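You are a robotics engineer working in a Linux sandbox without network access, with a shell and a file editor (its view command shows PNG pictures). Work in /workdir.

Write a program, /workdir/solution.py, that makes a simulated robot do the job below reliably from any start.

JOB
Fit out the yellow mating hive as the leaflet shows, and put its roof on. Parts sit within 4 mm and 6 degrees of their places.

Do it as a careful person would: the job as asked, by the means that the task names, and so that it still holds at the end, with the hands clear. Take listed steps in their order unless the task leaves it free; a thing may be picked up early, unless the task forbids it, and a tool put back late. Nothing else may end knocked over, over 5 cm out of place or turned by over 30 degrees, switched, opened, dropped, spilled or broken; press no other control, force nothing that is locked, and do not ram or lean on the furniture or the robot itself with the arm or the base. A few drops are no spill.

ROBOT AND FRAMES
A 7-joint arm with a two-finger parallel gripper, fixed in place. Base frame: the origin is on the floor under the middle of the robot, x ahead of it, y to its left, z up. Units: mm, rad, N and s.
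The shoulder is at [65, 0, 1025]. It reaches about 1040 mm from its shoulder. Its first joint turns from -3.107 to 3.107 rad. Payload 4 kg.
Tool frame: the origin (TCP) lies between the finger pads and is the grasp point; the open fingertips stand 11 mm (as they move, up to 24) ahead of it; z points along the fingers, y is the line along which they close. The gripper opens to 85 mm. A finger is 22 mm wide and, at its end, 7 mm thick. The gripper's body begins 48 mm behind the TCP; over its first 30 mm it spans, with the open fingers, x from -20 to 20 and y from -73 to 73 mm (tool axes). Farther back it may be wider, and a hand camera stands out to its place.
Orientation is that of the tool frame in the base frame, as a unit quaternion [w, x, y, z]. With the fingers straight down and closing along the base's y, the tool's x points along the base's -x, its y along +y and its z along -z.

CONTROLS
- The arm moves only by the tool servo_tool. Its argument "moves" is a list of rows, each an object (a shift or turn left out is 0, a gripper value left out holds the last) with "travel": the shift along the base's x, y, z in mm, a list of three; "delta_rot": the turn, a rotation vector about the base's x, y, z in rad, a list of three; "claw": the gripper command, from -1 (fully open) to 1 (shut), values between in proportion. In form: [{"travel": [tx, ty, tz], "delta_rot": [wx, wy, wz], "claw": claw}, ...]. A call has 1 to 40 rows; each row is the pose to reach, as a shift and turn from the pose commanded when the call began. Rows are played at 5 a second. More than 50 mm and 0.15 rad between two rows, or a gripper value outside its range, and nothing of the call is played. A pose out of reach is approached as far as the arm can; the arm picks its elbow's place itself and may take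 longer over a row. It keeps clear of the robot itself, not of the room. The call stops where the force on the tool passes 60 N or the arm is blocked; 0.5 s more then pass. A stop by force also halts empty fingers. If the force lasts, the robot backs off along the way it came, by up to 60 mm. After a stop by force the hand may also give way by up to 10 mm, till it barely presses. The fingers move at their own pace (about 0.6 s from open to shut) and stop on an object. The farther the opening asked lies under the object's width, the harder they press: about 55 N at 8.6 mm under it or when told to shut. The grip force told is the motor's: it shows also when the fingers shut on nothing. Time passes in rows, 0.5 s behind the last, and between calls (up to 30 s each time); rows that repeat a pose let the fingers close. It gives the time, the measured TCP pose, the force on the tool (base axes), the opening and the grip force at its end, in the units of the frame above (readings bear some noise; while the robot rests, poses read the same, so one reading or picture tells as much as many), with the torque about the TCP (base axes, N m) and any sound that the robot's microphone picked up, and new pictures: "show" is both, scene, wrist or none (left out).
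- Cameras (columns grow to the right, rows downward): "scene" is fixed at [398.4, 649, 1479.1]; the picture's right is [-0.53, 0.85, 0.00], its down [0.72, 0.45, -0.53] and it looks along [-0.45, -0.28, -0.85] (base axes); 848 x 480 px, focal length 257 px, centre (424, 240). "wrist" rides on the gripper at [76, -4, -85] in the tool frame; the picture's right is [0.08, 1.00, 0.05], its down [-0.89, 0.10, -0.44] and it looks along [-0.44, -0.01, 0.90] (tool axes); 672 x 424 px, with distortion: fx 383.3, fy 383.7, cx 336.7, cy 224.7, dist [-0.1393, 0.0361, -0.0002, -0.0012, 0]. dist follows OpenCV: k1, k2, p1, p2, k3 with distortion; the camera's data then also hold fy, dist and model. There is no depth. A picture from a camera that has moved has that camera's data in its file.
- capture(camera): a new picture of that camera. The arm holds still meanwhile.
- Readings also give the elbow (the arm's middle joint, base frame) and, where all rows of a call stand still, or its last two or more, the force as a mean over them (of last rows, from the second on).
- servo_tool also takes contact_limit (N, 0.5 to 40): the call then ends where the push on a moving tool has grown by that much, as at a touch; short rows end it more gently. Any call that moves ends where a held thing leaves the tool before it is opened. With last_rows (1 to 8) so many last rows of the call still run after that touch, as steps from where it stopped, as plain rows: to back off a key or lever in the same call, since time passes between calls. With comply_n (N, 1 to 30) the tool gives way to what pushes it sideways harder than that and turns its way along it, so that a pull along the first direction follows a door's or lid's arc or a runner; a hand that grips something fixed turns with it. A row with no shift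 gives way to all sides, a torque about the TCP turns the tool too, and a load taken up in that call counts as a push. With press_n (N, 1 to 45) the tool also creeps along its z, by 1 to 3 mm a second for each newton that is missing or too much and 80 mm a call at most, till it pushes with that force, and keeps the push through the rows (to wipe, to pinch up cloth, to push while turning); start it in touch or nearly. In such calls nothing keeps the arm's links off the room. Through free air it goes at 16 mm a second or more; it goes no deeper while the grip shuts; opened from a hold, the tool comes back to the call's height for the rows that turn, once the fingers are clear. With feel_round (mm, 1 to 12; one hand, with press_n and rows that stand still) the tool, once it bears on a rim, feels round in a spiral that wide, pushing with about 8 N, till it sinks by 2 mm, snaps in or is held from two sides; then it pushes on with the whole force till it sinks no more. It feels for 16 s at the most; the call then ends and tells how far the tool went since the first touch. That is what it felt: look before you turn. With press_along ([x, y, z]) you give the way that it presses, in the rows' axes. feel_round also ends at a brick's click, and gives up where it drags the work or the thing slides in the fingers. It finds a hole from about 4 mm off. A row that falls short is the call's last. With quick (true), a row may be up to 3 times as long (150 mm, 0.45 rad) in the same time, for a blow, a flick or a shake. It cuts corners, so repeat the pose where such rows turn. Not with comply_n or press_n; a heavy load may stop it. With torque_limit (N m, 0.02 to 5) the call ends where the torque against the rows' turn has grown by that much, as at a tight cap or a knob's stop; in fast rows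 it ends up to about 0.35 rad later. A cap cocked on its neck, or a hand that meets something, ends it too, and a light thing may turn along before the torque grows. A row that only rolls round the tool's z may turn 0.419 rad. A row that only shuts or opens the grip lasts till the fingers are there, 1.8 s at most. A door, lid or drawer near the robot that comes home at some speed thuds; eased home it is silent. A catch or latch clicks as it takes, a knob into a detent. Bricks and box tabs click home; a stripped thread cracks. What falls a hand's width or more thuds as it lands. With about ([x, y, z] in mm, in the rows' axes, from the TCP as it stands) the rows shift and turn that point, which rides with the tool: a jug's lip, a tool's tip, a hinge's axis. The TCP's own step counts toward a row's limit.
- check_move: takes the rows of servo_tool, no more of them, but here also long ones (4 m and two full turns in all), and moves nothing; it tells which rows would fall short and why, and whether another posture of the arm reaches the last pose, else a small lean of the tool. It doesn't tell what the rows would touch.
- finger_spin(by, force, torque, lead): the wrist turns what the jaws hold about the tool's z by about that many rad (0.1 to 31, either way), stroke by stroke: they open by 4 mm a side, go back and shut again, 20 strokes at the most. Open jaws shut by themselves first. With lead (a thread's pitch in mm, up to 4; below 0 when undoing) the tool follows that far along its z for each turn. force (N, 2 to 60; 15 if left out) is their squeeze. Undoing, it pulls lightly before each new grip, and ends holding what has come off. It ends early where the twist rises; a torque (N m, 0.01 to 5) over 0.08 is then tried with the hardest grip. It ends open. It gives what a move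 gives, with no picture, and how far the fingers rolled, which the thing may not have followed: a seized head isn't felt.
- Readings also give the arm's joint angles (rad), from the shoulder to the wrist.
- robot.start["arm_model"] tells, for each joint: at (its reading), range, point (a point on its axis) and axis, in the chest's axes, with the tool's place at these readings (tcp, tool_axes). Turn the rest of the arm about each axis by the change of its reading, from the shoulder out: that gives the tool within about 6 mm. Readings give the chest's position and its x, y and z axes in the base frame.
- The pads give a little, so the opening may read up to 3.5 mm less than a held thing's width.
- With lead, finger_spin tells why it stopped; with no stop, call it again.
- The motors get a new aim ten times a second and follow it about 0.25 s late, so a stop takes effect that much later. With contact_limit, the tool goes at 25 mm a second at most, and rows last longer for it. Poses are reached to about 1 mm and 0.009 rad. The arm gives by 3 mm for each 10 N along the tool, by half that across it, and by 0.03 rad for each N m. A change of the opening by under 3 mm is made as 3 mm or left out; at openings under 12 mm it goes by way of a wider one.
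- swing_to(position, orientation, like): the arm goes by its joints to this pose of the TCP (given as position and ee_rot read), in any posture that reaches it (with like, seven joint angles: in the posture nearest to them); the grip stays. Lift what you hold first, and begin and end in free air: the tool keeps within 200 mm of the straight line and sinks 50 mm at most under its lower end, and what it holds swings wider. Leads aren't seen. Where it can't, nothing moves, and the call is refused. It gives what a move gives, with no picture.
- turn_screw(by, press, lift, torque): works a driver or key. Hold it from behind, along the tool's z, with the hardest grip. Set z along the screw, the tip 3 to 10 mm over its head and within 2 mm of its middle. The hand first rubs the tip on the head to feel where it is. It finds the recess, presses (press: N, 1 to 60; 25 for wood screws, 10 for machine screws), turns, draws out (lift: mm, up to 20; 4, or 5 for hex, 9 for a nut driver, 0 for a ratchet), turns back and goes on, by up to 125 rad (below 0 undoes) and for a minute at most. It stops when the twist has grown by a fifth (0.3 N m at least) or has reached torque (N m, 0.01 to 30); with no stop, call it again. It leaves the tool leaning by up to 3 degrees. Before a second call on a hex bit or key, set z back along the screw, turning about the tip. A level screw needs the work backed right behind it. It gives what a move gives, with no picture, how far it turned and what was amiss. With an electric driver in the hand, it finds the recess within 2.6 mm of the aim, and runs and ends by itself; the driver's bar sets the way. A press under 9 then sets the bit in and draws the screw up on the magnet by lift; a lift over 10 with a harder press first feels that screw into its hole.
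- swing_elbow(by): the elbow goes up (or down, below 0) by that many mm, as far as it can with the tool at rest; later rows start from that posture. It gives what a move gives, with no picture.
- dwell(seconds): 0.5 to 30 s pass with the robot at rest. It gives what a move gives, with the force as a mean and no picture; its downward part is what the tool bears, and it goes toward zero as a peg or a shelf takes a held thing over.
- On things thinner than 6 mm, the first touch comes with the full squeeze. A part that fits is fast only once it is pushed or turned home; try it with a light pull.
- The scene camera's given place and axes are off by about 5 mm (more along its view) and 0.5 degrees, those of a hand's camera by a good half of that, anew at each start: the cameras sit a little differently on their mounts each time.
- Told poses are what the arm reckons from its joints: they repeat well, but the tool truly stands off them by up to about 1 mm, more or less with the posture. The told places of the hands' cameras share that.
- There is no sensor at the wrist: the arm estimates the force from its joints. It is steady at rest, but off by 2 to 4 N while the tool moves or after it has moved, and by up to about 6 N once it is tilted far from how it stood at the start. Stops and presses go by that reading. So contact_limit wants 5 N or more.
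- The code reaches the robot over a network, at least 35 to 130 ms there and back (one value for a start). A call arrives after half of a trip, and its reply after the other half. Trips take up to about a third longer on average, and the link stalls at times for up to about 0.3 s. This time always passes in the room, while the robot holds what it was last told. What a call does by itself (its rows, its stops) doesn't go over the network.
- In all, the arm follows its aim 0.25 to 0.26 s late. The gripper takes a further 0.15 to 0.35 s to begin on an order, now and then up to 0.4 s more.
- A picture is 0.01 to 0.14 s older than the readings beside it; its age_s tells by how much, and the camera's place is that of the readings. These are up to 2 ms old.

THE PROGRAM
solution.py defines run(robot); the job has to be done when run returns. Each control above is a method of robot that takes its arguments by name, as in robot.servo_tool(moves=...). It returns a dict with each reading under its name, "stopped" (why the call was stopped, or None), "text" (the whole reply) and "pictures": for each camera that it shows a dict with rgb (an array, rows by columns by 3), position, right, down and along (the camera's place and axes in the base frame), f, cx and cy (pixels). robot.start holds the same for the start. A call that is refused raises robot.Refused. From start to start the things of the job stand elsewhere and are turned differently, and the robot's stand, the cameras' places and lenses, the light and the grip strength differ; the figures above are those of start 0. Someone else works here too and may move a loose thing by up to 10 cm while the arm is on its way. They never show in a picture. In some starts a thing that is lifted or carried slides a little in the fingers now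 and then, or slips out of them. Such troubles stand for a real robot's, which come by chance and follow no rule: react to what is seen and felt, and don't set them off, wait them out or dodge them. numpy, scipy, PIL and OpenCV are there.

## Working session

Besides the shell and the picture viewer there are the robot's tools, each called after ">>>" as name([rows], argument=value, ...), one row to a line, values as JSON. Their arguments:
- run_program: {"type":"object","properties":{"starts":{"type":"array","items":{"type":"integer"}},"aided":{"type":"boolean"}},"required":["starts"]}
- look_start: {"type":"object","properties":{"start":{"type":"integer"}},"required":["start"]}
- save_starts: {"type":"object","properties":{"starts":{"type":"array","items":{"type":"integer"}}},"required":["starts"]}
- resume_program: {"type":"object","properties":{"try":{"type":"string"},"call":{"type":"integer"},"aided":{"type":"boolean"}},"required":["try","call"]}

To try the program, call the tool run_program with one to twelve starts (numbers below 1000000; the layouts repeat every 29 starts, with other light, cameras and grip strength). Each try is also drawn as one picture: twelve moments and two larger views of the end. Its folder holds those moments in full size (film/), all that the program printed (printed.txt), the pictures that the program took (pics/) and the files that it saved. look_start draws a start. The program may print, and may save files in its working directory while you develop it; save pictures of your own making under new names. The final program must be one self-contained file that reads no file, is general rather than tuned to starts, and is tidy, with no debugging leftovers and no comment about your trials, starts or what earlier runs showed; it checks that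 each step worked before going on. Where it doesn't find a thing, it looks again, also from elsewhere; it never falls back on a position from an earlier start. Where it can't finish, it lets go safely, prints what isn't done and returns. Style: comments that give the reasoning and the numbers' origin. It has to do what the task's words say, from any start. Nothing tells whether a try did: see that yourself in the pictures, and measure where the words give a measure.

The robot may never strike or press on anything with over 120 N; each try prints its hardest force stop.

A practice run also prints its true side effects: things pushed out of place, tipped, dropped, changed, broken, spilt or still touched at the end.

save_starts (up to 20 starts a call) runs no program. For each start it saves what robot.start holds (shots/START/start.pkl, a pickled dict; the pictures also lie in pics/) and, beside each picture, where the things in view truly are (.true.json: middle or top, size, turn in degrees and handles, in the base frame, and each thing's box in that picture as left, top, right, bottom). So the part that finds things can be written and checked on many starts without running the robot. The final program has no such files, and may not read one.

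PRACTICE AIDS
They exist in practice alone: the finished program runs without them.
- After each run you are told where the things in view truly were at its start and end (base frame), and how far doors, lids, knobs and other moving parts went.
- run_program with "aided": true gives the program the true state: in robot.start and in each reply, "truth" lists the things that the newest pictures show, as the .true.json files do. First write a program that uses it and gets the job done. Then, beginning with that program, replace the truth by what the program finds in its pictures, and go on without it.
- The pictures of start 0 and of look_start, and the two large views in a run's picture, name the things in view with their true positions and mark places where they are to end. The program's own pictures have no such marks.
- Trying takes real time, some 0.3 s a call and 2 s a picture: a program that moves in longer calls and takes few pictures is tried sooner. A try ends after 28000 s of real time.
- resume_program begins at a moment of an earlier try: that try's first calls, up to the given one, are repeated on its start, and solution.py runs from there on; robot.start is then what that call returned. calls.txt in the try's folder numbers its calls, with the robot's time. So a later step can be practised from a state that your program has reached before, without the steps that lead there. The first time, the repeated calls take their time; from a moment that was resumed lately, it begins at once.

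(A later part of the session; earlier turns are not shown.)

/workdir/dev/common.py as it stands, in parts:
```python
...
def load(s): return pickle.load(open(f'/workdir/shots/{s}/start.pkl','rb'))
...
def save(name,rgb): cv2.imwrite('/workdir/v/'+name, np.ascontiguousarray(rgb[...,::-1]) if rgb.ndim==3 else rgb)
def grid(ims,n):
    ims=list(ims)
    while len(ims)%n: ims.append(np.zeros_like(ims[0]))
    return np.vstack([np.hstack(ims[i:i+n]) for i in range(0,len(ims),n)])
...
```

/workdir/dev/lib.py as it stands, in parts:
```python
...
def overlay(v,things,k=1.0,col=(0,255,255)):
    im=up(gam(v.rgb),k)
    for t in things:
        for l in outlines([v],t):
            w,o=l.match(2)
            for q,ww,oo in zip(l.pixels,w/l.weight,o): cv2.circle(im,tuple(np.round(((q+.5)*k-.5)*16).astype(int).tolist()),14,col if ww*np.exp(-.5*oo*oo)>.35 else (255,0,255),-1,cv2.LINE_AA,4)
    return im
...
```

```bash
cd /workdir && cat src/e_arm.py src/f_plan.py dev/lib.py dev/common.py
```

```text
# -------------------------------------------------------------------------------------- arm

class Trouble(Exception):
    """A step did not work; the message tells what was seen or felt."""


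DOWNWARD = pose(axes=np.diag([1.0, -1, -1]))     # fingers down, the camera on the side of +x
MAST = np.array([-115, 174])      # the robot's own mast, from the shoulder
MAST_ROOM = 85                    # the radii of the mast and of a link, and a little air


def bent(roll, bend):
    """The rotation of a pair of joints: about the link, then across it."""
    c, s, C, S = np.cos(roll), np.sin(roll), np.cos(bend), np.sin(bend)
    return np.array([[c * C, -s, c * S], [s * C, c, s * S], [-S, 0, C]])


def pointing(direction, near):
    """Roll and bend that point a link, with the roll within a quarter turn of near."""
    roll, bend = np.arctan2(direction[1], direction[0]), np.arctan2(np.hypot(*direction[:2]), direction[2])
    return (roll, bend) if abs(wrap(roll - near)) < np.pi / 2 else (wrap(roll + np.pi), -bend)


class Arm:
    """Moves the tool, and tells which poses are in reach with the elbow up."""

    def __init__(self, robot):
        self.robot = robot
        self.read(robot.start)
        self.aim = self.T
        model = robot.start['arm_model']
        chest = pose(robot.start['chest position'], np.array(robot.start['chest axes']).T)
        joints = apply(chest, model['point'])
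        self.shoulder = np.append(joints[0][:2], joints[1][2])
        self.upper = np.linalg.norm(joints[3] - joints[1])
        self.lower = np.linalg.norm(joints[5] - joints[3])
        self.hand = np.linalg.norm(apply(chest, model['tcp']) - joints[5])
        self.limits = np.array(model['range'])[:, 1]
        self.stretch = self.upper + self.lower - 8     # leaves the elbow bent by 0.3 rad

    def read(self, reply):
        self.reply = reply
        self.T = pose(reply['position'], Rotation.from_quat(np.roll(reply['ee_rot'], -1)).as_matrix())
        self.opening = reply['grip_width']
        self.angles = np.array(reply['joint angles'])

    def bearing(self, place):
        return np.arctan2(place[1] - self.shoulder[1], place[0] - self.shoulder[0])

    def wrist(self, T):
        return T[:3, 3] - self.hand * T[:3, 2] - self.shoulder

    def elbow(self, T):
        """The elbow, from the shoulder, as high as the mast allows; and the room left there."""
        wrist = self.wrist(T)
        far, ahead = min(np.linalg.norm(wrist), self.stretch), unit(wrist)
        part = (far ** 2 + self.upper ** 2 - self.lower ** 2) / (2 * far)
        right = unit(np.cross(ahead, Z)) * np.sqrt(max(self.upper ** 2 - part ** 2, 1))
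        swivel = np.arange(0, 0.95, 0.1)[:, None]
        elbows = part * ahead + np.cos(swivel) * np.cross(right, ahead) + np.sin(swivel) * right
        along = np.linspace(0, 1, 12)[:, None, None]
        links = np.vstack([along * elbows, elbows + along * (wrist - elbows)])
        room = np.linalg.norm(links[..., :2] - MAST, axis=2).min(0) - MAST_ROOM
        best = np.minimum(room, 25).argmax()
        return elbows[best], room[best]

    def joints(self, T):
        wrist, elbow = self.wrist(T), self.elbow(T)[0]
        first = pointing(elbow, np.arctan2(wrist[1], wrist[0]))
        forearm = unit(wrist - elbow) @ bent(*first)
        second = np.arctan2(forearm[1], forearm[0]), np.arccos(forearm[2])
        R = bent(*first) @ bent(*second)
        third = pointing(T[:3, 2] @ R, 0)
        x = -T[:3, 0] @ R @ bent(*third)
        return np.array([*first, *second, *third, np.arctan2(x[1], x[0])]) * (1, 1, -1, 1, -1, 1, -1)

    def tool(self, q):
        upper = bent(q[0], q[1])
        lower = upper @ bent(-q[2], q[3])
        R = lower @ bent(-q[4], q[5]) @ bent(np.pi - q[6], 0)
        return pose(self.shoulder + self.upper * upper[:, 2] + self.lower * lower[:, 2] + self.hand * R[:, 2], R)

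    def slack(self, T):
        """How far a pose is from the arm's nearest limit, in mm (0.01 rad count as 1 mm); below
        0 it is out of reach. A straight wrist counts as a limit, as the joints flip there."""
        wrist = self.wrist(T)
        reach = min(self.stretch - np.linalg.norm(wrist), np.linalg.norm(wrist[:2]) - 170)
        if reach < 0:
            return reach
        q = self.joints(T)
        joints = (self.limits - abs(q) - (0.2, 0.2, 0.2, 0.08, 0.2, 0.05, 0.2)).min()
        return min(reach, 2 * self.elbow(T)[1], 100 * joints, 100 * (abs(q[5]) - 0.2))

    def drawn_in(self, T):
        """The pose, drawn level toward the shoulder as far as the arm's reach asks for."""
        for _ in range(30):
            wrist = self.wrist(T)
            if np.linalg.norm(wrist) < self.stretch and self.joints(T)[5] < self.limits[5] - 0.05:
                break
            T = moved(T, -10 * unit(wrist * [1, 1, 0]))
        return T

    def swing(self, angles):
        """Goes to a posture with all joints turning evenly. Left to itself the arm lets its elbow
        drift sideways until it meets the mast; this way the posture is known at all times. Short
        stretches keep the tool as near the straight line as swing_to demands."""
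        count = int(abs(angles - self.angles).max() / 1.3) + 1
        for q in np.linspace(self.angles, angles, count + 1)[1:]:
            T = self.tool(q)
            quaternion = np.roll(Rotation.from_matrix(T[:3, :3]).as_quat(), 1)
            try:
                self.read(self.robot.swing_to(position=T[:3, 3].tolist(), orientation=quaternion.tolist(),
                                              like=q.tolist()))
            except self.robot.Refused as refusal:
                raise Trouble(f'the arm refused a swing: {refusal}') from refusal
            if not self.arrived(T):
                raise Trouble(self.reply['stopped'] or 'the arm fell short of its aim')

    def arrived(self, T):
        """Rows count from the last aim; after a stop or a shortfall, from where the tool got to."""
        shift, rotation = difference(self.T, T)
        done = not self.reply['stopped'] and np.linalg.norm(shift) < 6 and np.linalg.norm(rotation) < 0.05
        self.aim = T if done and 'out of reach' not in self.reply['text'] else self.T
        return done

    def play(self, poses, opening=None, **options):
        """Plays poses as rows of servo_tool. Tells whether they ran to their end."""
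        for first in range(0, len(poses), 40):
            some = poses[first:first + 40]
            rows = [dict(zip(('travel', 'delta_rot'), (v.tolist() for v in difference(self.aim, T)))) for T in some]
            if opening is not None:
                rows[0]['claw'] = float(np.clip(1 - 2 * opening / WIDEST, -1, 1))
            self.read(self.robot.servo_tool(moves=rows, **options))
            if not self.arrived(some[-1]):
                return False
        return True

    def line(self, T, pace=20, **options):
        """Goes straight to a pose, by at most pace mm a row. Tells whether it got there."""
        shift, rotation = difference(self.aim, T)
        count = int(max(np.linalg.norm(shift) / pace, np.linalg.norm(rotation) / 0.1)) + 1
        return self.play([moved(self.aim, shift * k / count, rotation * k / count) for k in range(1, count + 1)],
                         **options)

    def move(self, T, pace=20, **options):
        if not self.line(T, pace, **options):
            raise Trouble(self.reply['stopped'] or 'the arm fell short of its aim')

    def grip(self, opening):
        self.play([self.aim], opening)


# --------------------------------------------------------------------------------- planning

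BACK_OFF = 45       # the fingers come in and draw back along their axis by this much
HOVER = 25          # the air under a part where its free travel begins and ends

# Where a part is taken from above: the closing axis, the width and top of what is gripped, how
# far down the fingers may reach, and the places along it.
HANDLES = {'excluder': (X, 3, 97, 26, (0, -15, 15, -30, 30)), 'feeder': (Y, 12, 91.7, 22, (0,)),
           'frame': (X, 22, 88, 16, (0, -15, 15, -30, 30)), 'crown board': (Y, 16, 18.8, 12.3, (0, -20, 20)),
           'roof': (Y, 22, 52.5, 15.8, (0, -20, 20))}

# A grip: the tool's pose in the part's frame, the width held, and what speaks against it.
Grip = namedtuple('Grip', 'T width cost')
# Where a part goes: the thing that takes it (or none), its pose in that thing's frame (or the
# base's), and the length of the way in.
Seat = namedtuple('Seat', 'holder T depth')


def grips_of(kind, size):
    def both_ways(axis, width, tip, lean, cost):
        ahead = turn(lean * axis)[:3, :3] @ -Z
        place = tip - tip_ahead(size * width) * ahead
        return [Grip(pose(place, np.column_stack([np.cross(s * axis, ahead), s * axis, ahead])), size * width, cost)
                for s in SIDES]

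    grips = []
    if kind == 'slide':
        # By the knob, the pads' nearer corners 1.5 mm off the plate: only this grip clears the hive.
        for lean in np.radians((0, 5, 10, 20, 30, 40, 50, 60, 75, 90, 110)):
            tip = (0, -1.5 * size - 1.5 - PAD * abs(np.cos(lean)), size * (76 - 7 * np.cos(lean)))
            grips += both_ways(X, 16, np.array(tip), lean, 10 * abs(lean - 0.2))
        # By its edges from behind, when it lies on the knob.
        for lean, height in itertools.product(-np.radians(np.arange(15, 130, 10)), (70, 54)):
            tip = size * height * Z + 8 * turn(lean * X)[:3, :3] @ -Z
            grips += both_ways(X, 44, tip, lean, (70 - height) / 2)
        return grips
    axis, width, top, depth, places = HANDLES[kind]
    for lean, place in itertools.product(np.radians(np.arange(-42, 43, 7)), places):
        sunk = size * depth - PAD * abs(np.sin(lean))
        tip = (size * top - sunk) * Z + (place + np.tan(lean) * sunk / 2) * np.cross(Z, axis)
        grips += both_ways(axis, width, tip, lean, 60 * abs(lean) + abs(place))
    return grips


def seat_pose(seat):
    return seat.holder.T @ seat.T if seat.holder else seat.T


class Planner:
    """Chooses grips, viewpoints and routes that are in reach and touch nothing."""

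    def __init__(self, arm, scene, mount):
        self.arm, self.scene, self.mount = arm, scene, mount

    def hand(self, T, opening, pads=True):
        return Thing('hand', hand_shape(round(opening, 1), tuple(self.mount[:3, 3]), pads), T)

    def room(self, body, without=()):
        """The least distance from a body to the bench and the things on it."""
        return min([body.heights.min() - self.scene.table]
                   + [body.gap(thing) for thing in self.scene.things if thing not in without])

    def opening(self, part, T, width):
        """How wide the fingers can stand round a part, and the room that is left then."""
        for extra in (24, 16, 10, 6, 3.5):
            room = self.room(self.hand(T, width + extra), [part])
            if room > extra / 4:
                break
        return width + extra, room + extra / 2

    def merit(self, part, T, depth, grip):
        """How well a grip suits a part at a pose that it leaves upward by depth; -inf if not at all."""
        tool = T @ grip.T
        poses = tool, tool @ pose(-BACK_OFF * Z), moved(tool, (depth + HOVER) * Z)
        slack = 40
        for T in poses[::-1]:
            slack = min(slack, self.arm.slack(T))
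            if slack < 0:
                return -np.inf
        flips = np.ptp([self.arm.joints(T) for T in poses], axis=0).max() > 1.4
        body = min(self.room(self.hand(T, grip.width + 16, pads=False), [part]) for T in poses)
        fingers = self.opening(part, tool, grip.width)[1]
        if flips or body < 1 or fingers < 1:
            return -np.inf
        return 8 * np.sqrt(slack) + 2 * min(body, 12) + 4 * min(fingers, 10) - 30 * (1 + tool[2, 2]) - grip.cost

    def merits(self, part, seat, grips):
        return np.array([self.merit(part, seat_pose(seat), seat.depth, grip) for grip in grips])

    def way_out(self, part):
        """How far a part has to rise before it has 12 mm of air to everything but the bench."""
        others = [thing for thing in self.scene.things if thing is not part]
        for rise in range(0, 130, 5):
            raised = part.at(moved(part.T, (rise + HOVER - 8) * Z))
            if all(raised.gap(other) > 12 for other in others):
                break
        return rise

    def choose(self, part, seats, worth=None):
        """The best way to bring a part to one of the seats: its merit, the grip and the seat.
        worth tells what each seat is worth by itself."""
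        grips = grips_of(part.kind, self.scene.size)
        taking = self.merits(part, Seat(None, part.T, self.way_out(part)), grips)
        grips, taking = list(itertools.compress(grips, taking > -np.inf)), taking[taking > -np.inf]
        best = -np.inf, None, None
        for seat, extra in zip(seats, np.zeros(len(seats)) if worth is None else worth):
            if grips and extra > -np.inf:
                total = taking + self.merits(part, seat, grips) + extra
                if total.max() > best[0]:
                    best = total.max(), grips[total.argmax()], seat
        return best
import glob as _g
from common import *
for _f in sorted(_g.glob('/workdir/src/*.py')): exec(compile(open(_f).read(),_f,'exec'))
np.set_printoptions(suppress=True,precision=2,linewidth=220)
def tool_of(p): return pose(p['tcp'],Rotation.from_quat(np.roll(p['q'],-1)).as_matrix())
def view_of(p,things=()):
    T=tool_of(p); lens=apply(inverse(T),p['position']) if 'scene' not in p['name'] else np.array([80,0,-83.])
    v=View(p,[Thing('hand',hand_shape(p['grip'],tuple(lens)),T)],things); v.rgb=p['rgb']; v.name=p['name']; return v
def truth_of(P):
    out={}
    for p in P:
        for t in p['truth'] or []:
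            L=out.setdefault(t['name'],[])
            if all(np.linalg.norm(np.subtract(t['centre'],o['centre']))>8 for o in L): L.append(t)
    return out
def overlay(v,things,k=1.0,col=(0,255,255)):
    im=up(gam(v.rgb),k)
    for t in things:
        for l in outlines([v],t):
            w,o=l.match(2)
            for q,ww,oo in zip(l.pixels,w/l.weight,o): cv2.circle(im,tuple(np.round(((q+.5)*k-.5)*16).astype(int).tolist()),14,col if ww*np.exp(-.5*oo*oo)>.35 else (255,0,255),-1,cv2.LINE_AA,4)
    return im
RUNS=['012_start%d'%s for s in range(29,39)]+['011_start%d'%s for s in (10,15,18)]

NAMES={'hive':'hive body','roof':'hive roof','crown board':'crown board','frame':'wax frame','stand':'frame stand','feeder':'fondant feeder','excluder':'queen excluder','block':'slotted block','slide':'entrance slide','leaflet':'mating hive leaflet'}
def err(t,T):
    L=T.get(NAMES[t.kind])
    if not L: return '?'
    m=t.middle; o=min(L,key=lambda o:np.linalg.norm(o['centre']-m)); per=360 if t.kind in ('hive','block','leaflet') else 180
    return '%.0f,%.0f,%.0f/%.0f'%(*(m-o['centre']),(np.degrees(yaw_of(t.T))-o['yaw']+per/2)%per-per/2)
def crop(v,t,k=5,h=56,things=None,out=400,at=None):
    im=overlay(v,things or [t],k); c=((v.project(t.middle if at is None else at)+.5)*k).astype(int); c=np.clip(c,0,im.shape[1::-1]); im=cv2.copyMakeBorder(im,*[h*k]*4,0)
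    return cv2.resize(im[c[1]:c[1]+2*h*k,c[0]:c[0]+2*h*k],(out,out),interpolation=cv2.INTER_AREA)
class FakeRobot:
    def __init__(s,start): s.start=start
def true_scene(s):
    L={}
    for q in (s,s+29):
        if q<40:
            for t in truth(q):
                if q==s or t['name'] not in L or L[t['name']][0]['q']==q: t['q']=q; L.setdefault(t['name'],[]).append(t)
    h=L['hive body'][0]; S=Scene(); S.table=h['foot_top_z'][0]; S.size=k=h['size'][0]/224
    def add(kind,t,rest=pose()):
        th=S.make(kind,standing((0,0,S.table),np.radians(t['yaw']))@pose(rest[:3,3]*k,rest[:3,:3])); th.T=moved(th.T,(t['centre']-th.middle)*[1,1,0]); S.things.append(th); return th
    for kind in ('hive','roof','crown board','feeder'): add(kind,L[NAMES[kind]][0])
    F=[add('frame',t,pose((0,0,21))) for t in L['wax frame']]
    S.things.append(S.make('stand',standing((*np.mean([f.middle[:2] for f in F],0),S.table),yaw_of(F[0].T))))
    e=add('excluder',L['queen excluder'][0],pose((0,0,6))); S.things.append(S.make('block',S.within(e,(0,-42.5,-6))))
    t=L['entrance slide'][0]; add('slide',t,RESTS['slide'][t['tilt']>85][0])
    if 'mating hive leaflet' in L:
        t=L['mating hive leaflet'][0]
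        S.things.append(Thing('leaflet',Shape([(span(245), (0.72 * z - 35, 190), (z, z + 29)) for z in range(0, 290, 29)]),standing((*t['centre'][:2],S.table),np.radians(t['yaw']))@pose((0,30-t['size'][1]/2,0))))
    st=load(s); a=Arm(FakeRobot(st)); w=st['pictures']['wrist']
    return S,Planner(a,S,inverse(a.T)@pose(w['position'],square(np.column_stack([w['right'],w['down'],w['along']]))))
import pickle, json, numpy as np, cv2, os
def load(s): return pickle.load(open(f'/workdir/shots/{s}/start.pkl','rb'))
def truth(s):
    out=[];seen=set()
    for c in ('scene','wrist'):
        for t in json.load(open(f'/workdir/shots/{s}/pics/000_{c}.true.json'))['things']:
            k=(t['name'],tuple(t['centre']))
            if k not in seen: seen.add(k); t['cam']=c; out.append(t)
    return out
def save(name,rgb): cv2.imwrite('/workdir/v/'+name, np.ascontiguousarray(rgb[...,::-1]) if rgb.ndim==3 else rgb)
def grid(ims,n):
    ims=list(ims)
    while len(ims)%n: ims.append(np.zeros_like(ims[0]))
    return np.vstack([np.hstack(ims[i:i+n]) for i in range(0,len(ims),n)])
import glob
def pk(run): return [dict(pickle.load(open(f,'rb')),name=os.path.basename(f)[:-4]) for f in sorted(glob.glob(f'/workdir/runs/{run}*/*.pkl'))]
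def up(im,k): return cv2.resize(im,None,fx=k,fy=k,interpolation=cv2.INTER_CUBIC)
def gam(im,g=0.75): return (255*(im/255.)**g).astype(np.uint8)
def lab(im,t):
    im=np.ascontiguousarray(im).copy(); cv2.putText(im,str(t),(5,20),0,0.6,(255,0,255),2); return im
```

```bash
cd /workdir && cat dev/t6.py dev/p1.py dev/base.py dev/t9.py; ls runs | tail -30; ls runs/012_start29* | head -40; cat solution.py | tail -30
```

```text
from lib import *
import time,sys
cv2.setNumThreads(1)
for r in RUNS[int(sys.argv[1])::2]:
    P=pk(r); S=Scene(); V=[view_of(p,S.things) for p in P if 'survey' in p['name']]; T=truth_of(P); t0=time.time()
    S.table=z0=table_height(V); row=[]
    for k in ('roof','crown board'):
        S.find(k,V,sure=.1); row.append('%s %s'%(k[:4],[round(float(a),2) for a,_ in S.rated[:2]]))
    S.calibrate(V,(8,6,4,3))
    for k in ('hive','frame','stand','feeder','excluder','block','slide'):
        n=3 if k=='frame' else 1
        S.find(k,V,n,sure=.2); row.append('%s %s'%(k[:4],[round(float(a),2) for a,_ in S.rated[n-1:n+2]]))
        if k=='hive': S.calibrate(V,(4,3,2))
    S.calibrate(V,(3,2)); S.find_leaflet(V); z1=S.table; m1=np.hstack(difference(pose(),S.mount_error))
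    for p in P:
        if 'body' in p['name']:
            v=view_of(p,S.things); v.T=v.told@S.mount_error; S.align(v); V.append(v)
    S.calibrate(V,(5,3,2)); m2=np.hstack(difference(pose(),S.mount_error))
    row.append('\n    mount %s %s jit %s'%(m1*[1,1,1,1e3,1e3,1e3],m2*[1,1,1,1e3,1e3,1e3],np.std([np.hstack(difference(v.told@S.mount_error,v.T)) for v in V],axis=0)*[1,1,1,1e3,1e3,1e3]))
    print(r[-2:],*row,round(time.time()-t0),'s\n    z',z0,round(z1,1),round(S.table,1),T['hive body'][0]['foot_top_z'][0],'L',round(S.size*224,1),T['hive body'][0]['size'][0],*[t.kind[:3]+' '+err(t,T) for t in S.things if t.kind not in('frame','crown board','roof')],flush=True)
    pickle.dump((S,V),open(f'/tmp/sc_{r}.pkl','wb'))
from lib import *
import sys,time
for s in range(int(sys.argv[1]),29,2):
    S,P=true_scene(s); h=S.all('hive')[0]; k=S.size; t0=time.time(); row=[]
    def seats(h,place,depth,n=2): return [Seat(h,standing(k*np.array(place),y),depth*k) for y in (0,np.pi)[:n]]
    def do(name,part,ss):
        m,g,seat=P.choose(part,ss)
        if g is None: row.append(name+':NONE'); part.T=seat_pose(ss[0]); return False
        part.T=seat_pose(seat); row.append('%s:%d/%d'%(name,m,np.degrees(np.arccos(-g.T[2,2])))); return True
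    do('ex',S.all('excluder')[0],seats(h,(GROOVE,0,FLOOR),106))
    do('fe',S.all('feeder')[0],seats(h,(68,0,FLOOR),106))
    for f,x in zip(S.all('frame'),NOTCHES): do('f',f,seats(h,(x,0,22),94))
    sl=S.all('slide')[0]; b=S.all('block')[0]; fin=seats(h,(ENTRANCE,-WALL-2.3,FLOOR),35,1); T0=sl.T
    do('slot',sl,seats(b,(0,SHORT_SLOT,6),22))
    for q in seats(b,(0,SHORT_SLOT,6),22): sl.T=seat_pose(q); do('sl',sl,fin)
    do('cr',S.all('crown board')[0],seats(h,(0,0,LEDGE),6))
    do('ro',S.all('roof')[0],seats(h,(0,0,100),30))
    print(s,*row,'%.0fs'%(time.time()-t0),flush=True)
import numpy as np, pickle
from scipy.spatial.transform import Rotation as Rot
UP=np.array([0,0,1.])
def unit(v): v=np.asarray(v,float); return v/np.linalg.norm(v)
def rz(a): return Rot.from_rotvec([0,0,a]).as_matrix()
class Arm:
    def __init__(s,robot):
        s.r=robot; s.last=robot.start; s.p,s.R=s.meas(); s.claw=-1
        w=robot.start['pictures'].get('wrist') or robot.capture(camera='wrist')['pictures']['wrist']
        s.cp=s.R.T@(np.array(w['position'])-s.p); s.cR=s.R.T@np.column_stack([w['right'],w['down'],w['along']])
        s.n=0
    def meas(s):
        q=s.last['ee_rot']; return np.array(s.last['position'],float),Rot.from_quat([q[1],q[2],q[3],q[0]]).as_matrix()
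    def rows(s,p,R,step=40,ang=0.13):
        d=np.asarray(p)-s.p; w=Rot.from_matrix(R@s.R.T).as_rotvec()
        n=max(1,int(np.ceil(max(np.linalg.norm(d)/step,np.linalg.norm(w)/ang))))
        return [dict(travel=(d*k/n).tolist(),delta_rot=(w*k/n).tolist()) for k in range(1,n+1)]
    def go(s,p,R=None,step=40,**kw):
        R=s.R if R is None else R
        s.last=s.r.servo_tool(moves=s.rows(p,R,step),**kw)
        s.p,s.R=s.meas()
        print('go',np.round(p),'err',np.round(s.p-p,1),round(Rot.from_matrix(R@s.R.T).magnitude(),4),s.last['stopped'],s.last['joint angles'],s.last['force'],s.last['time'])
        return s.last
    def swing(s,p,R,**kw):
        q=Rot.from_matrix(R).as_quat()
        s.last=s.r.swing_to(position=list(map(float,p)),orientation=[q[3],q[0],q[1],q[2]],**kw); s.p,s.R=s.meas()
        print('swing',np.round(p),'err',np.round(s.p-p,1),s.last['stopped'],s.last['joint angles'],s.last['time'])
    def view_pose(s,target,dist,head,pitch):
        """camera looks at target along heading head, pitch from straight down"""
        h=np.array([np.cos(head),np.sin(head),0]); al=h*np.sin(pitch)-UP*np.cos(pitch)
        dn=h*np.cos(pitch)+UP*np.sin(pitch); rt=np.cross(dn,al)
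        R=np.column_stack([rt,dn,al])@s.cR.T; U,_,V=np.linalg.svd(R); R=U@V
        return np.asarray(target)-al*dist-R@s.cp,R
    def snap(s,name,cam='wrist'):
        r=s.r.capture(camera=cam); d=dict(r['pictures'][cam]); d['truth']=r.get('truth'); d['tcp']=s.last['position']; d['q']=s.last['ee_rot']; d['grip']=s.last['grip_width']
        pickle.dump(d,open(f'{s.n:02d}_{name}.pkl','wb')); s.n+=1
        return r
from lib import *
ims=[]
def crop(v,t,k=5,h=56):
    im=overlay(v,[t],k); c=((v.project(t.middle)+.5)*k).astype(int); im=cv2.copyMakeBorder(im,*[h*k]*4,0); 
    return cv2.resize(im[c[1]:c[1]+2*h*k,c[0]:c[0]+2*h*k],(400,400),interpolation=cv2.INTER_AREA)
for r in RUNS:
    S,V=pickle.load(open(f'/tmp/sc_{r}.pkl','rb')); P=pk(r); T=truth_of(P)
    S.things.remove(S.all('leaflet')[0]); S.find_leaflet(V[:5])
    W=[view_of(p,S.things) for p in P if 'slide' in p['name']]
    for v in W: v.T=v.told@S.mount_error; S.align(v)
    S.calibrate(V+W,(5,3,2))
    t=S.all('slide')[0]; s=fit(t,V+W,PLAY['slide'],t.T); e=S.all('excluder')[0]; s2=fit(e,V+W,PLAY['excluder'],e.T)
    print(r[-2:],round(S.table-T['hive body'][0]['foot_top_z'][0],1),'lea',err(S.all('leaflet')[0],T),'slide %.2f'%s,err(t,T),'tilt %.1f %d roll %.1f'%(np.degrees(np.arccos(t.T[2,2])),T['entrance slide'][0]['tilt'],57.3*t.T[2,0]),'low %.1f'%(t.heights[:8].min()-S.table),'%.1f'%(t.heights[8:].min()-S.table),'exc %.2f'%s2,err(e,T),e.T[2,:2]*57,apply(inverse(S.all('block')[0].T),e.T[:3,3])/S.size)
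    pickle.dump((S,V+W),open(f'/tmp/sd_{r}.pkl','wb'))
    if r[-2:] in ('31','32','36','10','18'): ims+=[crop(v,t,4,75) for v in W]
save('a.png',grid(ims,5))
002_start1
004_start1
005_start1
006_start11
006_start18
007_start22
008_start0
009_start0
009_start3
010_start17
011_start0
011_start10
011_start15
011_start18
012_start29
012_start30
012_start31
012_start32
012_start33
012_start34
012_start35
012_start36
012_start37
012_start38
013_start29
013_start30
00_survey.pkl
01_survey.pkl
02_survey.pkl
03_survey.pkl
04_survey.pkl
05_scene.pkl
06_slide.pkl
07_slide.pkl
08_body.pkl
09_body.pkl
10_body.pkl
calls.txt
film
film.png
log.txt
pics
printed.txt
solution.py
start.pickle
    f=(w-e)@R; q3,q4=np.arctan2(f[1],f[0]),np.arccos(unit(f)[2]); R=R@Rz(q3)@Ry(q4)
    q5,q6=aimed(T[:3,2]@R,0); R=R@Rz(q5)@Ry(q6)
    x=-T[:3,0]@R
    return np.array([q1,q2,-q3,q4,-q5,q6,-np.arctan2(x[1],x[0])]),psi
def run(robot):
    log=open('log.txt','w')
    a=Arm(robot); w=robot.start['pictures']['wrist']
    mount=inverse(a.T)@pose(w['position'],square(np.column_stack([w['right'],w['down'],w['along']])))
    gaze=mount[:3,:3]@unit(np.array([0,-.13,1]))
    def cam(eye,d,head):
        T=turn(swing(-Z,d))@turn(head*Z)@pose(axes=DOWNWARD)@turn(swing(gaze,Z))
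        return moved(T,eye-T[:3,:3]@mount[:3,3])
    def go(T):
        q,psi=joints(a,T); t=a.reply['time']; q0=np.array(a.reply['joint angles'])
        try: a.read(robot.swing_to(position=T[:3,3].tolist(),orientation=np.roll(Rotation.from_matrix(T[:3,:3]).as_quat(),1).tolist(),like=q.tolist()))
        except robot.Refused as e: print('refused',e,file=log)
        a.aim=a.T
        d=difference(a.T,T)
        print(np.round(T[:3,3]),round(psi,1),np.round(q,2),np.round(a.reply['joint angles']-q,2),np.round(d[0],1),round(np.linalg.norm(d[1]),3),'dq',round(abs(q-q0).max(),2),'dt',round(a.reply['time']-t,1),a.reply['stopped'],file=log,flush=True)
    for b,r,p in [(-25,420,.42),(5,420,.42),(35,420,.42),(65,420,.42),(95,420,.42)]:
        b=np.radians(b)
        go(cam(a.shoulder+r*level(b)+250*Z,level(b)*p-Z,b))
    print(a.reply['text'],file=log)
    def tool(b,r,z,spin,lean=(0,0,0)):
        return standing(a.shoulder*[1,1,0],np.radians(b))@pose((r,0,z))@turn(lean)@turn(spin*Z)@pose(axes=DOWNWARD)
    for p in [(114,630,980,1.5),(40,500,980,-2.5),(100,600,980,2.5),(-20,780,980,0,(0,-.5,0)),(60,500,980,0,(0,-.8,0)),(60,500,1000,0,(0,-.8,0)),(105,600,980,1.5,(-.7,0,0)),(30,660,980,1.5)]:
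        go(tool(*p))
    T=tool(30,660,980,1.5)
    print(difference(T,a.T),file=log); a.play([a.aim]); print(difference(T,a.T),file=log)
    a.play([moved(a.aim,(0,0,-20))]); print(difference(T,a.T),file=log)
```

View /workdir/start0/pics/000_scene.png

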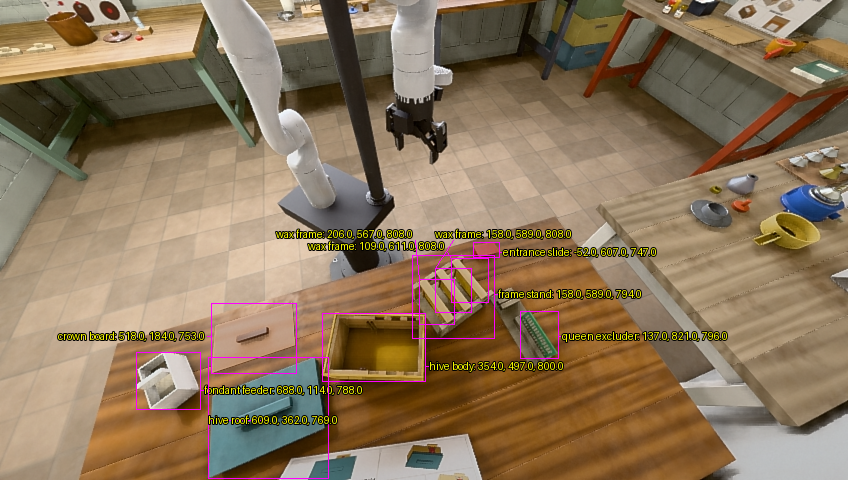

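```bash
cd /workdir/dev && export OMP_NUM_THREADS=1 && (python t6.py 0 > /tmp/a0.txt & python t6.py 1 > /tmp/a1.txt; wait) && cat /tmp/a0.txt /tmp/a1.txt | grep -v mount; ls ../v | head -50
```

```text
29 roof [0.46, 0.27] crow [0.56, 0.38] hive [0.7, 0.56, 0.29] fram [0.51, 0.33, 0.28] stan [0.7, 0.35, 0.34] feed [0.7, 0.23, 0.19] excl [0.36, 0.32, 0.32] bloc [0.63, 0.62, 0.31] slid [0.67, 0.47, 0.35] 
    z 744.0 747.8 744.2 744.0 L 218.0 217.0 hiv 1,0,1/0 sta -1,1,1/0 fee 2,-0,1/-0 exc 3,-9,1/1 blo 0,2,1/0 sli 3,-1,1/-1 lea 1,27,22/2
31 roof [0.4, 0.29] crow [0.5, 0.37] hive [0.79, 0.59, 0.29] fram [0.67, 0.46, 0.38] stan [0.84, 0.33] feed [0.81, 0.22, 0.2] excl [0.45, 0.45, 0.44] bloc [0.72, 0.72, 0.41] slid [0.73, 0.4, 0.39] 
    z 750.0 745.3 743.3 741.0 L 218.7 218.0 hiv 1,0,2/0 sta 0,1,2/-0 fee -0,-0,2/-0 exc -2,-0,2/1 blo 0,1,2/-0 sli -2,0,3/0 lea 0,17,16/-2
33 roof [0.59, 0.36] crow [0.58, 0.32] hive [0.76, 0.58, 0.3] fram [0.62, 0.31, 0.29] stan [0.81, 0.27, 0.23] feed [0.76, 0.31, 0.23] excl [0.29, 0.29, 0.28] bloc [0.77, 0.34] slid [0.74, 0.4, 0.34] 
    z 738.0 736.3 738.4 739.0 L 211.1 211.0 hiv -0,1,0/0 sta 0,1,-1/-0 fee 1,1,-0/0 exc 4,-4,-0/2 blo 0,0,-0/0 sli 2,-3,-0/0 lea 18,5,12/-3
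35 roof [0.5, 0.32] crow [0.69, 0.46] hive [0.73, 0.53, 0.31] fram [0.57, 0.3, 0.25] stan [0.79, 0.36, 0.31] feed [0.72, 0.37, 0.23] excl [0.4, 0.39, 0.37] bloc [0.77, 0.77, 0.46] slid [0.79, 0.45, 0.38] 
    z 750.0 746.4 746.9 748.0 L 217.9 217.0 hiv 1,1,-1/-0 sta -1,1,-1/-0 fee 0,-1,-1/-0 exc 2,7,-0/2 blo -0,2,-1/0 sli 2,2,-1/-1 lea 12,8,7/2
37 roof [0.38, 0.32] crow [0.5, 0.33] hive [0.56, 0.4, 0.29] fram [0.45, 0.44, 0.33] stan [0.68, 0.33, 0.17] feed [0.61, 0.24, 0.18] excl [0.33, 0.32, 0.32] bloc [0.66, 0.66, 0.24] slid [0.63, 0.34, 0.26] 
    z 747.0 741.7 741.0 746.0 L 210.9 210.0 hiv 1,0,-4/-0 sta -1,1,-4/0 fee 1,-1,-5/1 exc 1,-4,-5/-0 blo 0,1,-5/-0 sli 2,-0,-6/-0 lea -264,64,17/26
10 roof [0.53, 0.31] crow [0.69, 0.33] hive [0.76, 0.61, 0.35] fram [0.58, 0.38, 0.37] stan [0.77, 0.4, 0.24] feed [0.69, 0.25] excl [0.23, 0.22, 0.22] bloc [0.7, 0.7, 0.35] slid [0.75, 0.58, 0.42] 
    z 735.0 736.2 732.5 736.0 L 216.7 216.0 hiv 0,0,-3/0 sta -0,-0,-3/-0 fee 0,0,-3/-0 exc -1,-4,-3/1 blo -1,0,-3/0 sli -1,-3,-4/-1 lea 5,-7,-1/-1
18 roof [0.59, 0.35] crow [0.66, 0.32] hive [0.68, 0.51, 0.29] fram [0.57, 0.36, 0.3] stan [0.71, 0.31, 0.2] feed [0.66, 0.36, 0.33] excl [0.3, 0.29, 0.29] bloc [0.71, 0.71, 0.41] slid [0.66, 0.64, 0.52] 
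    z 744.0 745.5 741.7 742.0 L 211.1 210.0 hiv 0,1,0/0 sta -1,-0,-0/-0 fee 1,1,-0/1 exc 2,-1,-0/-1 blo -1,1,-0/-0 sli 2,-4,0/0 lea 9,10,14/0
30 roof [0.34, 0.2] crow [0.39, 0.31] hive [0.7, 0.54, 0.31] fram [0.57, 0.21, 0.12] stan [0.74, 0.21] feed [0.74, 0.33, 0.32] excl [0.41, 0.41, 0.41] bloc [0.69, 0.38, 0.37] slid [0.7, 0.38, 0.35] 
    z 756.0 747.9 742.4 738.0 L 223.6 223.0 hiv -0,1,4/0 sta -0,0,4/0 fee 0,0,4/-0 exc 3,-1,5/-0 blo -0,1,4/0 sli 2,-1,5/0 lea 4,14,8/2
32 roof [0.56, 0.33] crow [0.63, 0.34] hive [0.76, 0.55, 0.33] fram [0.62, 0.33, 0.22] stan [0.76, 0.37, 0.21] feed [0.8, 0.42, 0.34] excl [0.56, 0.56, 0.56] bloc [0.77, 0.77, 0.41] slid [0.69, 0.69, 0.46] 
    z 726.0 729.0 728.3 732.0 L 218.7 218.0 hiv 0,-1,-3/1 sta -1,-0,-3/0 fee 0,0,-4/-1 exc 1,-2,-4/-0 blo -1,-1,-3/0 sli 1,-4,-3/0 lea 7,7,9/1
34 roof [0.47, 0.42] crow [0.46, 0.42] hive [0.78, 0.65, 0.32] fram [0.62, 0.22, 0.18] stan [0.8, 0.42, 0.27] feed [0.74, 0.35, 0.23] excl [0.53, 0.52, 0.45] bloc [0.75, 0.75, 0.45] slid [0.79, 0.45, 0.43] 
    z 738.0 740.3 738.6 738.0 L 220.4 221.0 hiv -1,-0,1/0 sta -1,-0,1/-0 fee -1,0,1/0 exc 1,0,1/-0 blo -1,-1,1/-0 sli 1,-2,2/1 lea 3,0,6/2
36 roof [0.61, 0.25] crow [0.69, 0.35] hive [0.81, 0.56, 0.3] fram [0.64, 0.35, 0.19] stan [0.81, 0.37, 0.28] feed [0.76, 0.31, 0.27] excl [0.38, 0.37, 0.36] bloc [0.82, 0.82, 0.43] slid [0.75, 0.56, 0.37] 
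    z 738.0 738.5 739.0 739.0 L 214.4 214.0 hiv -0,0,-1/-0 sta -0,1,-0/-0 fee -0,1,-0/-0 exc 2,-1,0/1 blo -0,0,0/0 sli 1,-1,1/0 lea 10,12,14/-2
38 roof [0.48, 0.33] crow [0.55, 0.3] hive [0.71, 0.62, 0.39] fram [0.63, 0.62, 0.46] stan [0.81, 0.42, 0.33] feed [0.76, 0.4, 0.32] excl [0.31, 0.29, 0.27] bloc [0.78, 0.77, 0.77] slid [0.73, 0.56, 0.5] 
    z 756.0 752.7 751.3 749.0 L 209.8 210.0 hiv 0,-0,3/-0 sta 0,-1,2/-0 fee -0,-1,2/0 exc 4,-2,2/2 blo 0,0,2/-0 sli 4,-3,2/-0 lea 16,-9,3/-3
15 roof [0.49, 0.28] crow [0.65, 0.39] hive [0.79, 0.61, 0.34] fram [0.59, 0.37, 0.31] stan [0.67, 0.26, 0.26] feed [0.82, 0.24, 0.24] excl [0.24, 0.24, 0.24] bloc [0.55, 0.55, 0.32] slid [0.68, 0.51, 0.45] 
    z 723.0 724.9 727.2 731.0 L 209.0 209.0 hiv -1,1,-4/0 sta -2,-0,-4/-0 fee -1,0,-4/-0 exc -0,2,-4/0 blo -2,1,-4/1 sli -1,2,-5/2 lea 10,18,12/-1
a.png
b.png
c.png
d.png
sc0.png
sc12.png
sc18.png
sc6.png
```

```bash
cd /workdir/dev && cat > t12.py <<'E'
from lib import *
S,V=pickle.load(open('/tmp/sc_012_start33.pkl','rb'))
save('a.png',grid([overlay(v,[t for t in S.things if t.kind!='leaflet'],1.0) for v in V[1:7]],2))
E
python t12.py
```

```text
(no output)
```

View /workdir/v/a.png

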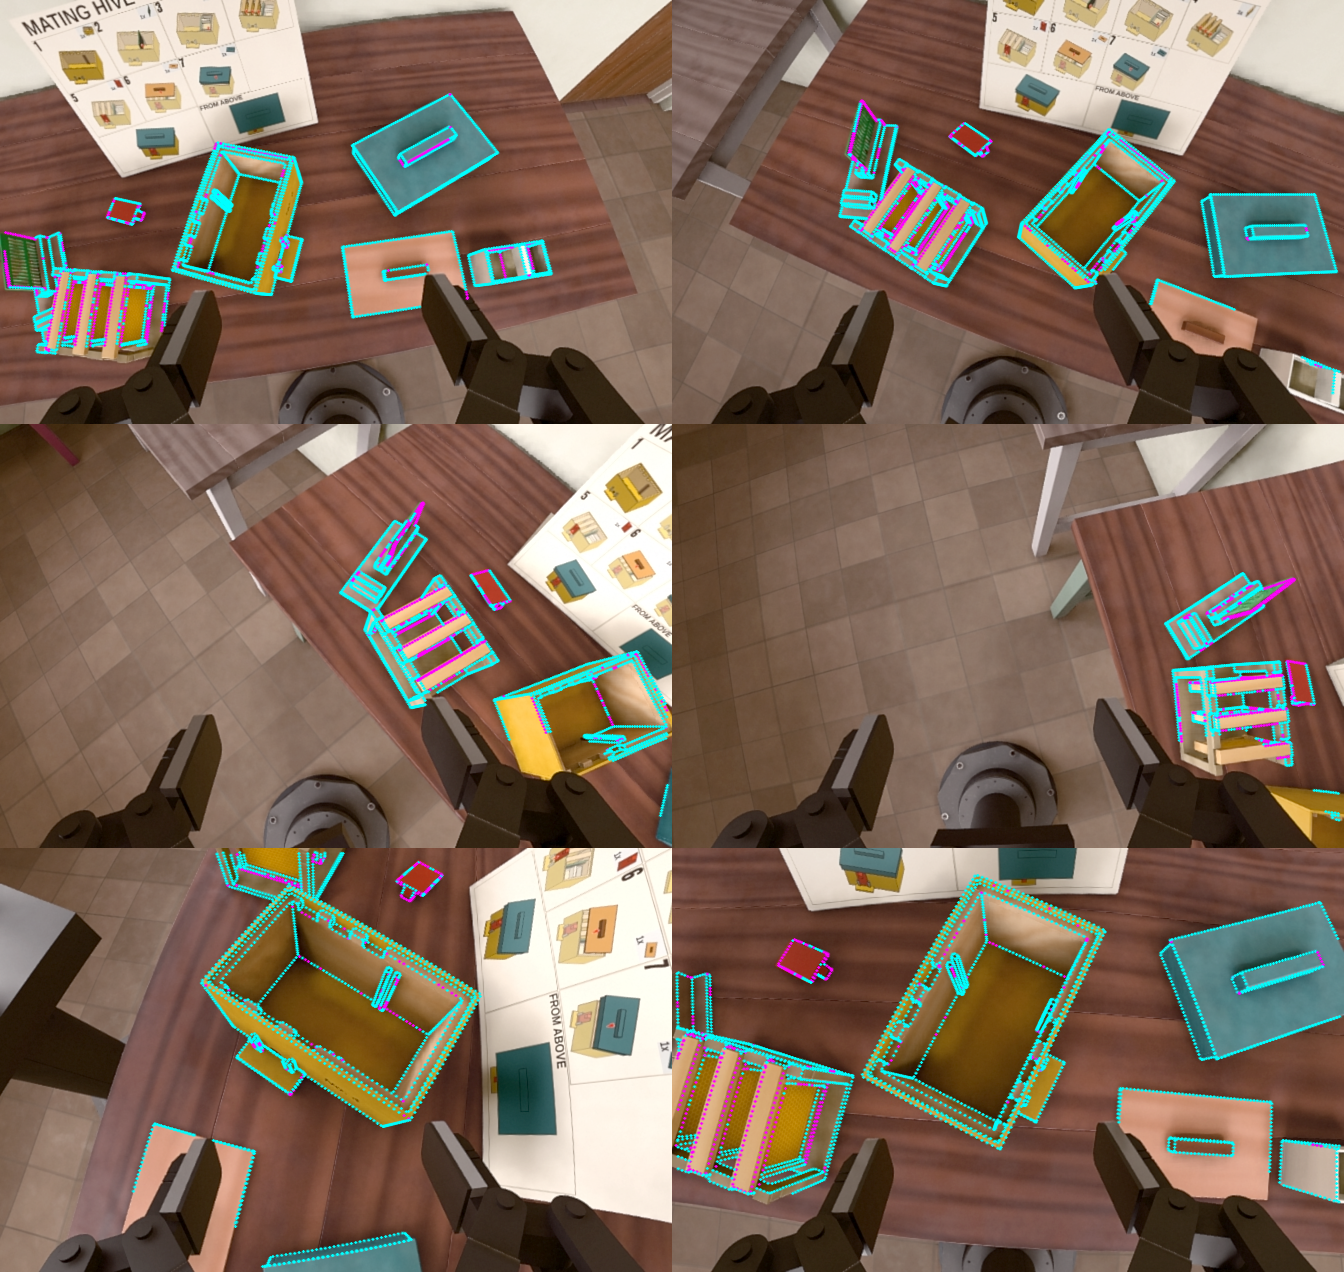

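```bash
cd /workdir && df -h . | tail -1; ls -la runs/012_start29/pics | head -12; cat runs/012_start29/calls.txt | head -20; python - <<'E'
import pickle
s=pickle.load(open('shots/0/start.pkl','rb')); print(s.keys()); print(s['arm_model']['range']); print({k:v for k,v in s['pictures']['wrist'].items() if k!='rgb'})
E
cat runs/013_start29/log.txt | tail -32
```

```text
/dev/vda        252G  2.9G   79G   4% /
total 5800
drwxr-xr-x 2 agent agent   4096 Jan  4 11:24 .
drwxr-xr-x 4 agent agent   4096 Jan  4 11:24 ..
-rw-r--r-- 1 agent agent    193 Jan  1  1970 000_scene.json
-rw-r--r-- 1 agent agent 606049 Jan  1  1970 000_scene.png
-rw-r--r-- 1 agent agent    272 Jan  1  1970 000_wrist.json
-rw-r--r-- 1 agent agent 416830 Jan  1  1970 000_wrist.png
-rw-r--r-- 1 agent agent    279 Jan  1  1970 003_wrist.json
-rw-r--r-- 1 agent agent 402058 Jan  1  1970 003_wrist.png
-rw-r--r-- 1 agent agent    277 Jan  1  1970 005_wrist.json
-rw-r--r-- 1 agent agent 421642 Jan  1  1970 005_wrist.png
-rw-r--r-- 1 agent agent    278 Jan  1  1970 007_wrist.json
1 8.9 s servo_tool
2 9.0 s capture
3 11.0 s servo_tool
4 11.1 s capture
5 13.1 s servo_tool
6 13.2 s capture
7 15.4 s servo_tool
8 15.5 s capture
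9 18.2 s servo_tool
10 18.3 s capture
11 18.4 s capture
12 24.4 s servo_tool
13 24.5 s capture
14 31.4 s servo_tool
15 31.4 s capture
16 35.2 s servo_tool
17 35.3 s capture
18 41.8 s servo_tool
19 41.9 s capture
20 47.3 s servo_tool
dict_keys(['stopped', 'text', 'time', 'position', 'ee_rot', 'force', 'wrist_torque', 'grip_width', 'gripper_force', 'joint angles', 'elbow', 'chest position', 'chest axes', 'pictures', 'arm_model'])
[[-3.05433, 3.05433], [-2.19911, 2.19911], [-3.05433, 3.05433], [0.03491, 2.53073], [-3.05433, 3.05433], [-2.04204, 2.04204], [-3.05433, 3.05433]]
{'position': array([ -91.5,  372.2, 1151.5]), 'right': array([-0.0826,  0.9954, -0.0492]), 'down': array([0.8942, 0.0958, 0.4372]), 'along': array([ 0.4398, -0.0079, -0.898 ]), 'f': 383.3, 'cx': 336.7, 'cy': 224.7, 'fy': 383.7, 'dist': array([-0.1393,  0.0361, -0.0002, -0.0012,  0.    ]), 'model': 'radial', 'age_s': 0.028}
[ 432. -180. 1162.] 0.0 [-0.36 -0.25 -0.    1.95  0.18  0.72 -0.18] [-0.   -0.    0.    0.   -0.   -0.    0.01] [-0.1 -0.  -0.2] 0.004 dq 2.81 dt 8.8 None
[ 472.   30. 1162.] 0.0 [ 0.16 -0.25  0.    1.95  0.18  0.72 -0.18] [ 0.    0.    0.    0.    0.01  0.   -0.01] [ 0.4 -0.3  0. ] 0.004 dq 0.53 dt 2.1 None
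[ 402.  232. 1162.] 0.0 [ 0.68 -0.25 -0.    1.95  0.18  0.72 -0.18] [ 0.02  0.    0.01 -0.    0.01  0.   -0.  ] [ 0.3 -0.3 -0.4] 0.003 dq 0.52 dt 2.2 None
[ 240.  372. 1162.] 0.0 [ 1.21 -0.25 -0.    1.95  0.18  0.72 -0.18] [ 0.    0.    0.01 -0.   -0.   -0.    0.  ] [ 0.4 -0.8  0. ] 0.001 dq 0.51 dt 2.1 None
[  30.  412. 1162.] 1.1 [ 0.29  0.67 -2.36  1.95  1.13  1.39 -1.09] [-0.   -0.04  0.09 -0.02  0.   -0.09  0.04] [ 0.   0.5 -0.3] 0.005 dq 2.37 dt 7.2 None
time: 22.4
position: [29.8, 411.7, 1162.5]
ee_rot: [-0.24, 0.637, 0.682, 0.267]
force: [1.4, -0.3, 0.4]
wrist_torque: [-0.15, 0.4, 0.02]
grip_width: 85.2
gripper_force: 0.0
joint angles: [0.286, 0.637, -2.267, 1.929, 1.133, 1.304, -1.049]
elbow: [300.9, 55.1, 1366.1]
chest position: [-0.1, 0.0, 1024.8]
chest axes: [[1.0, 0.0, 0.0], [0.0, 1.0, 0.0], [0.0, 0.0, 1.0]]
[-196.  576.  980.] 1.1 [ 1.66  1.05 -1.25  0.76  0.99  1.74  1.1 ] [ 0.02  0.01  0.03 -0.02 -0.01 -0.02  0.01] [0.3 0.2 0.2] 0.004 dq 2.15 dt 7.0 None
[443. 321. 980.] 0.0 [ 0.7   0.5  -0.    1.4  -0.    1.23 -2.5 ] [ 0.01  0.    0.02 -0.01 -0.01  0.01  0.01] [-0.1 -0.1 -0.1] 0.005 dq 3.61 dt 11.1 None
[-44. 591. 980.] 0.3 [ 1.58  0.78 -0.4   0.95  0.28  1.46  2.34] [-0.01  0.02 -0.03 -0.02  0.03  0.01 -0.01] [ 0.6  0.4 -0.1] 0.005 dq 4.83 dt 14.7 None
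[ 793. -267.  980.] 0.0 [-0.35  0.87  0.    0.85  0.    0.92 -0.  ] [ 0.    0.    0.01  0.   -0.01 -0.    0.  ] [-0.1  0.3 -0.3] 0.004 dq 2.34 dt 8.0 None
[310. 433. 980.] 0.0 [ 1.05  0.19  0.    2.27 -0.   -0.11  0.  ] [-0.04 -0.   -0.03 -0.    0.    0.    0.  ] [ 0.4  0.2 -0.2] 0.005 dq 1.41 dt 4.4 None
[ 310.  433. 1000.] 0.0 [ 1.05  0.14 -0.    2.23 -0.   -0.03 -0.  ] [-0.05 -0.   -0.05 -0.    0.01  0.01  0.  ] [-0.5  0.3 -0.6] 0.004 dq 0.08 dt 1.0 None
[-95. 580. 980.] 1.1 [ 1.77  1.12 -1.24  0.92  1.57  2.07  0.86] [ 0.05 -0.03  0.17 -0.03 -0.13 -0.09  0.01] [ 0.4 -0.1  0.1] 0.003 dq 2.1 dt 6.6 None
[631. 330. 980.] 0.0 [ 0.52  0.97 -0.    0.52 -0.    1.65  1.5 ] [-0.01 -0.   -0.04  0.01  0.03 -0.01 -0.01] [0.3 0.3 0.6] 0.004 dq 1.44 dt 4.9 None
(array([-0.2767665, -0.324    , -0.6      ]), array([ 0.00169521, -0.00106044, -0.00365578]))
(array([-0.2767665, -0.024    , -0.3      ]), array([ 0.00169611, -0.00106101, -0.00196162]))
(array([ -0.0767665,   0.176    , -19.4      ]), array([ 0.00169611, -0.00106101, -0.00196162]))
```

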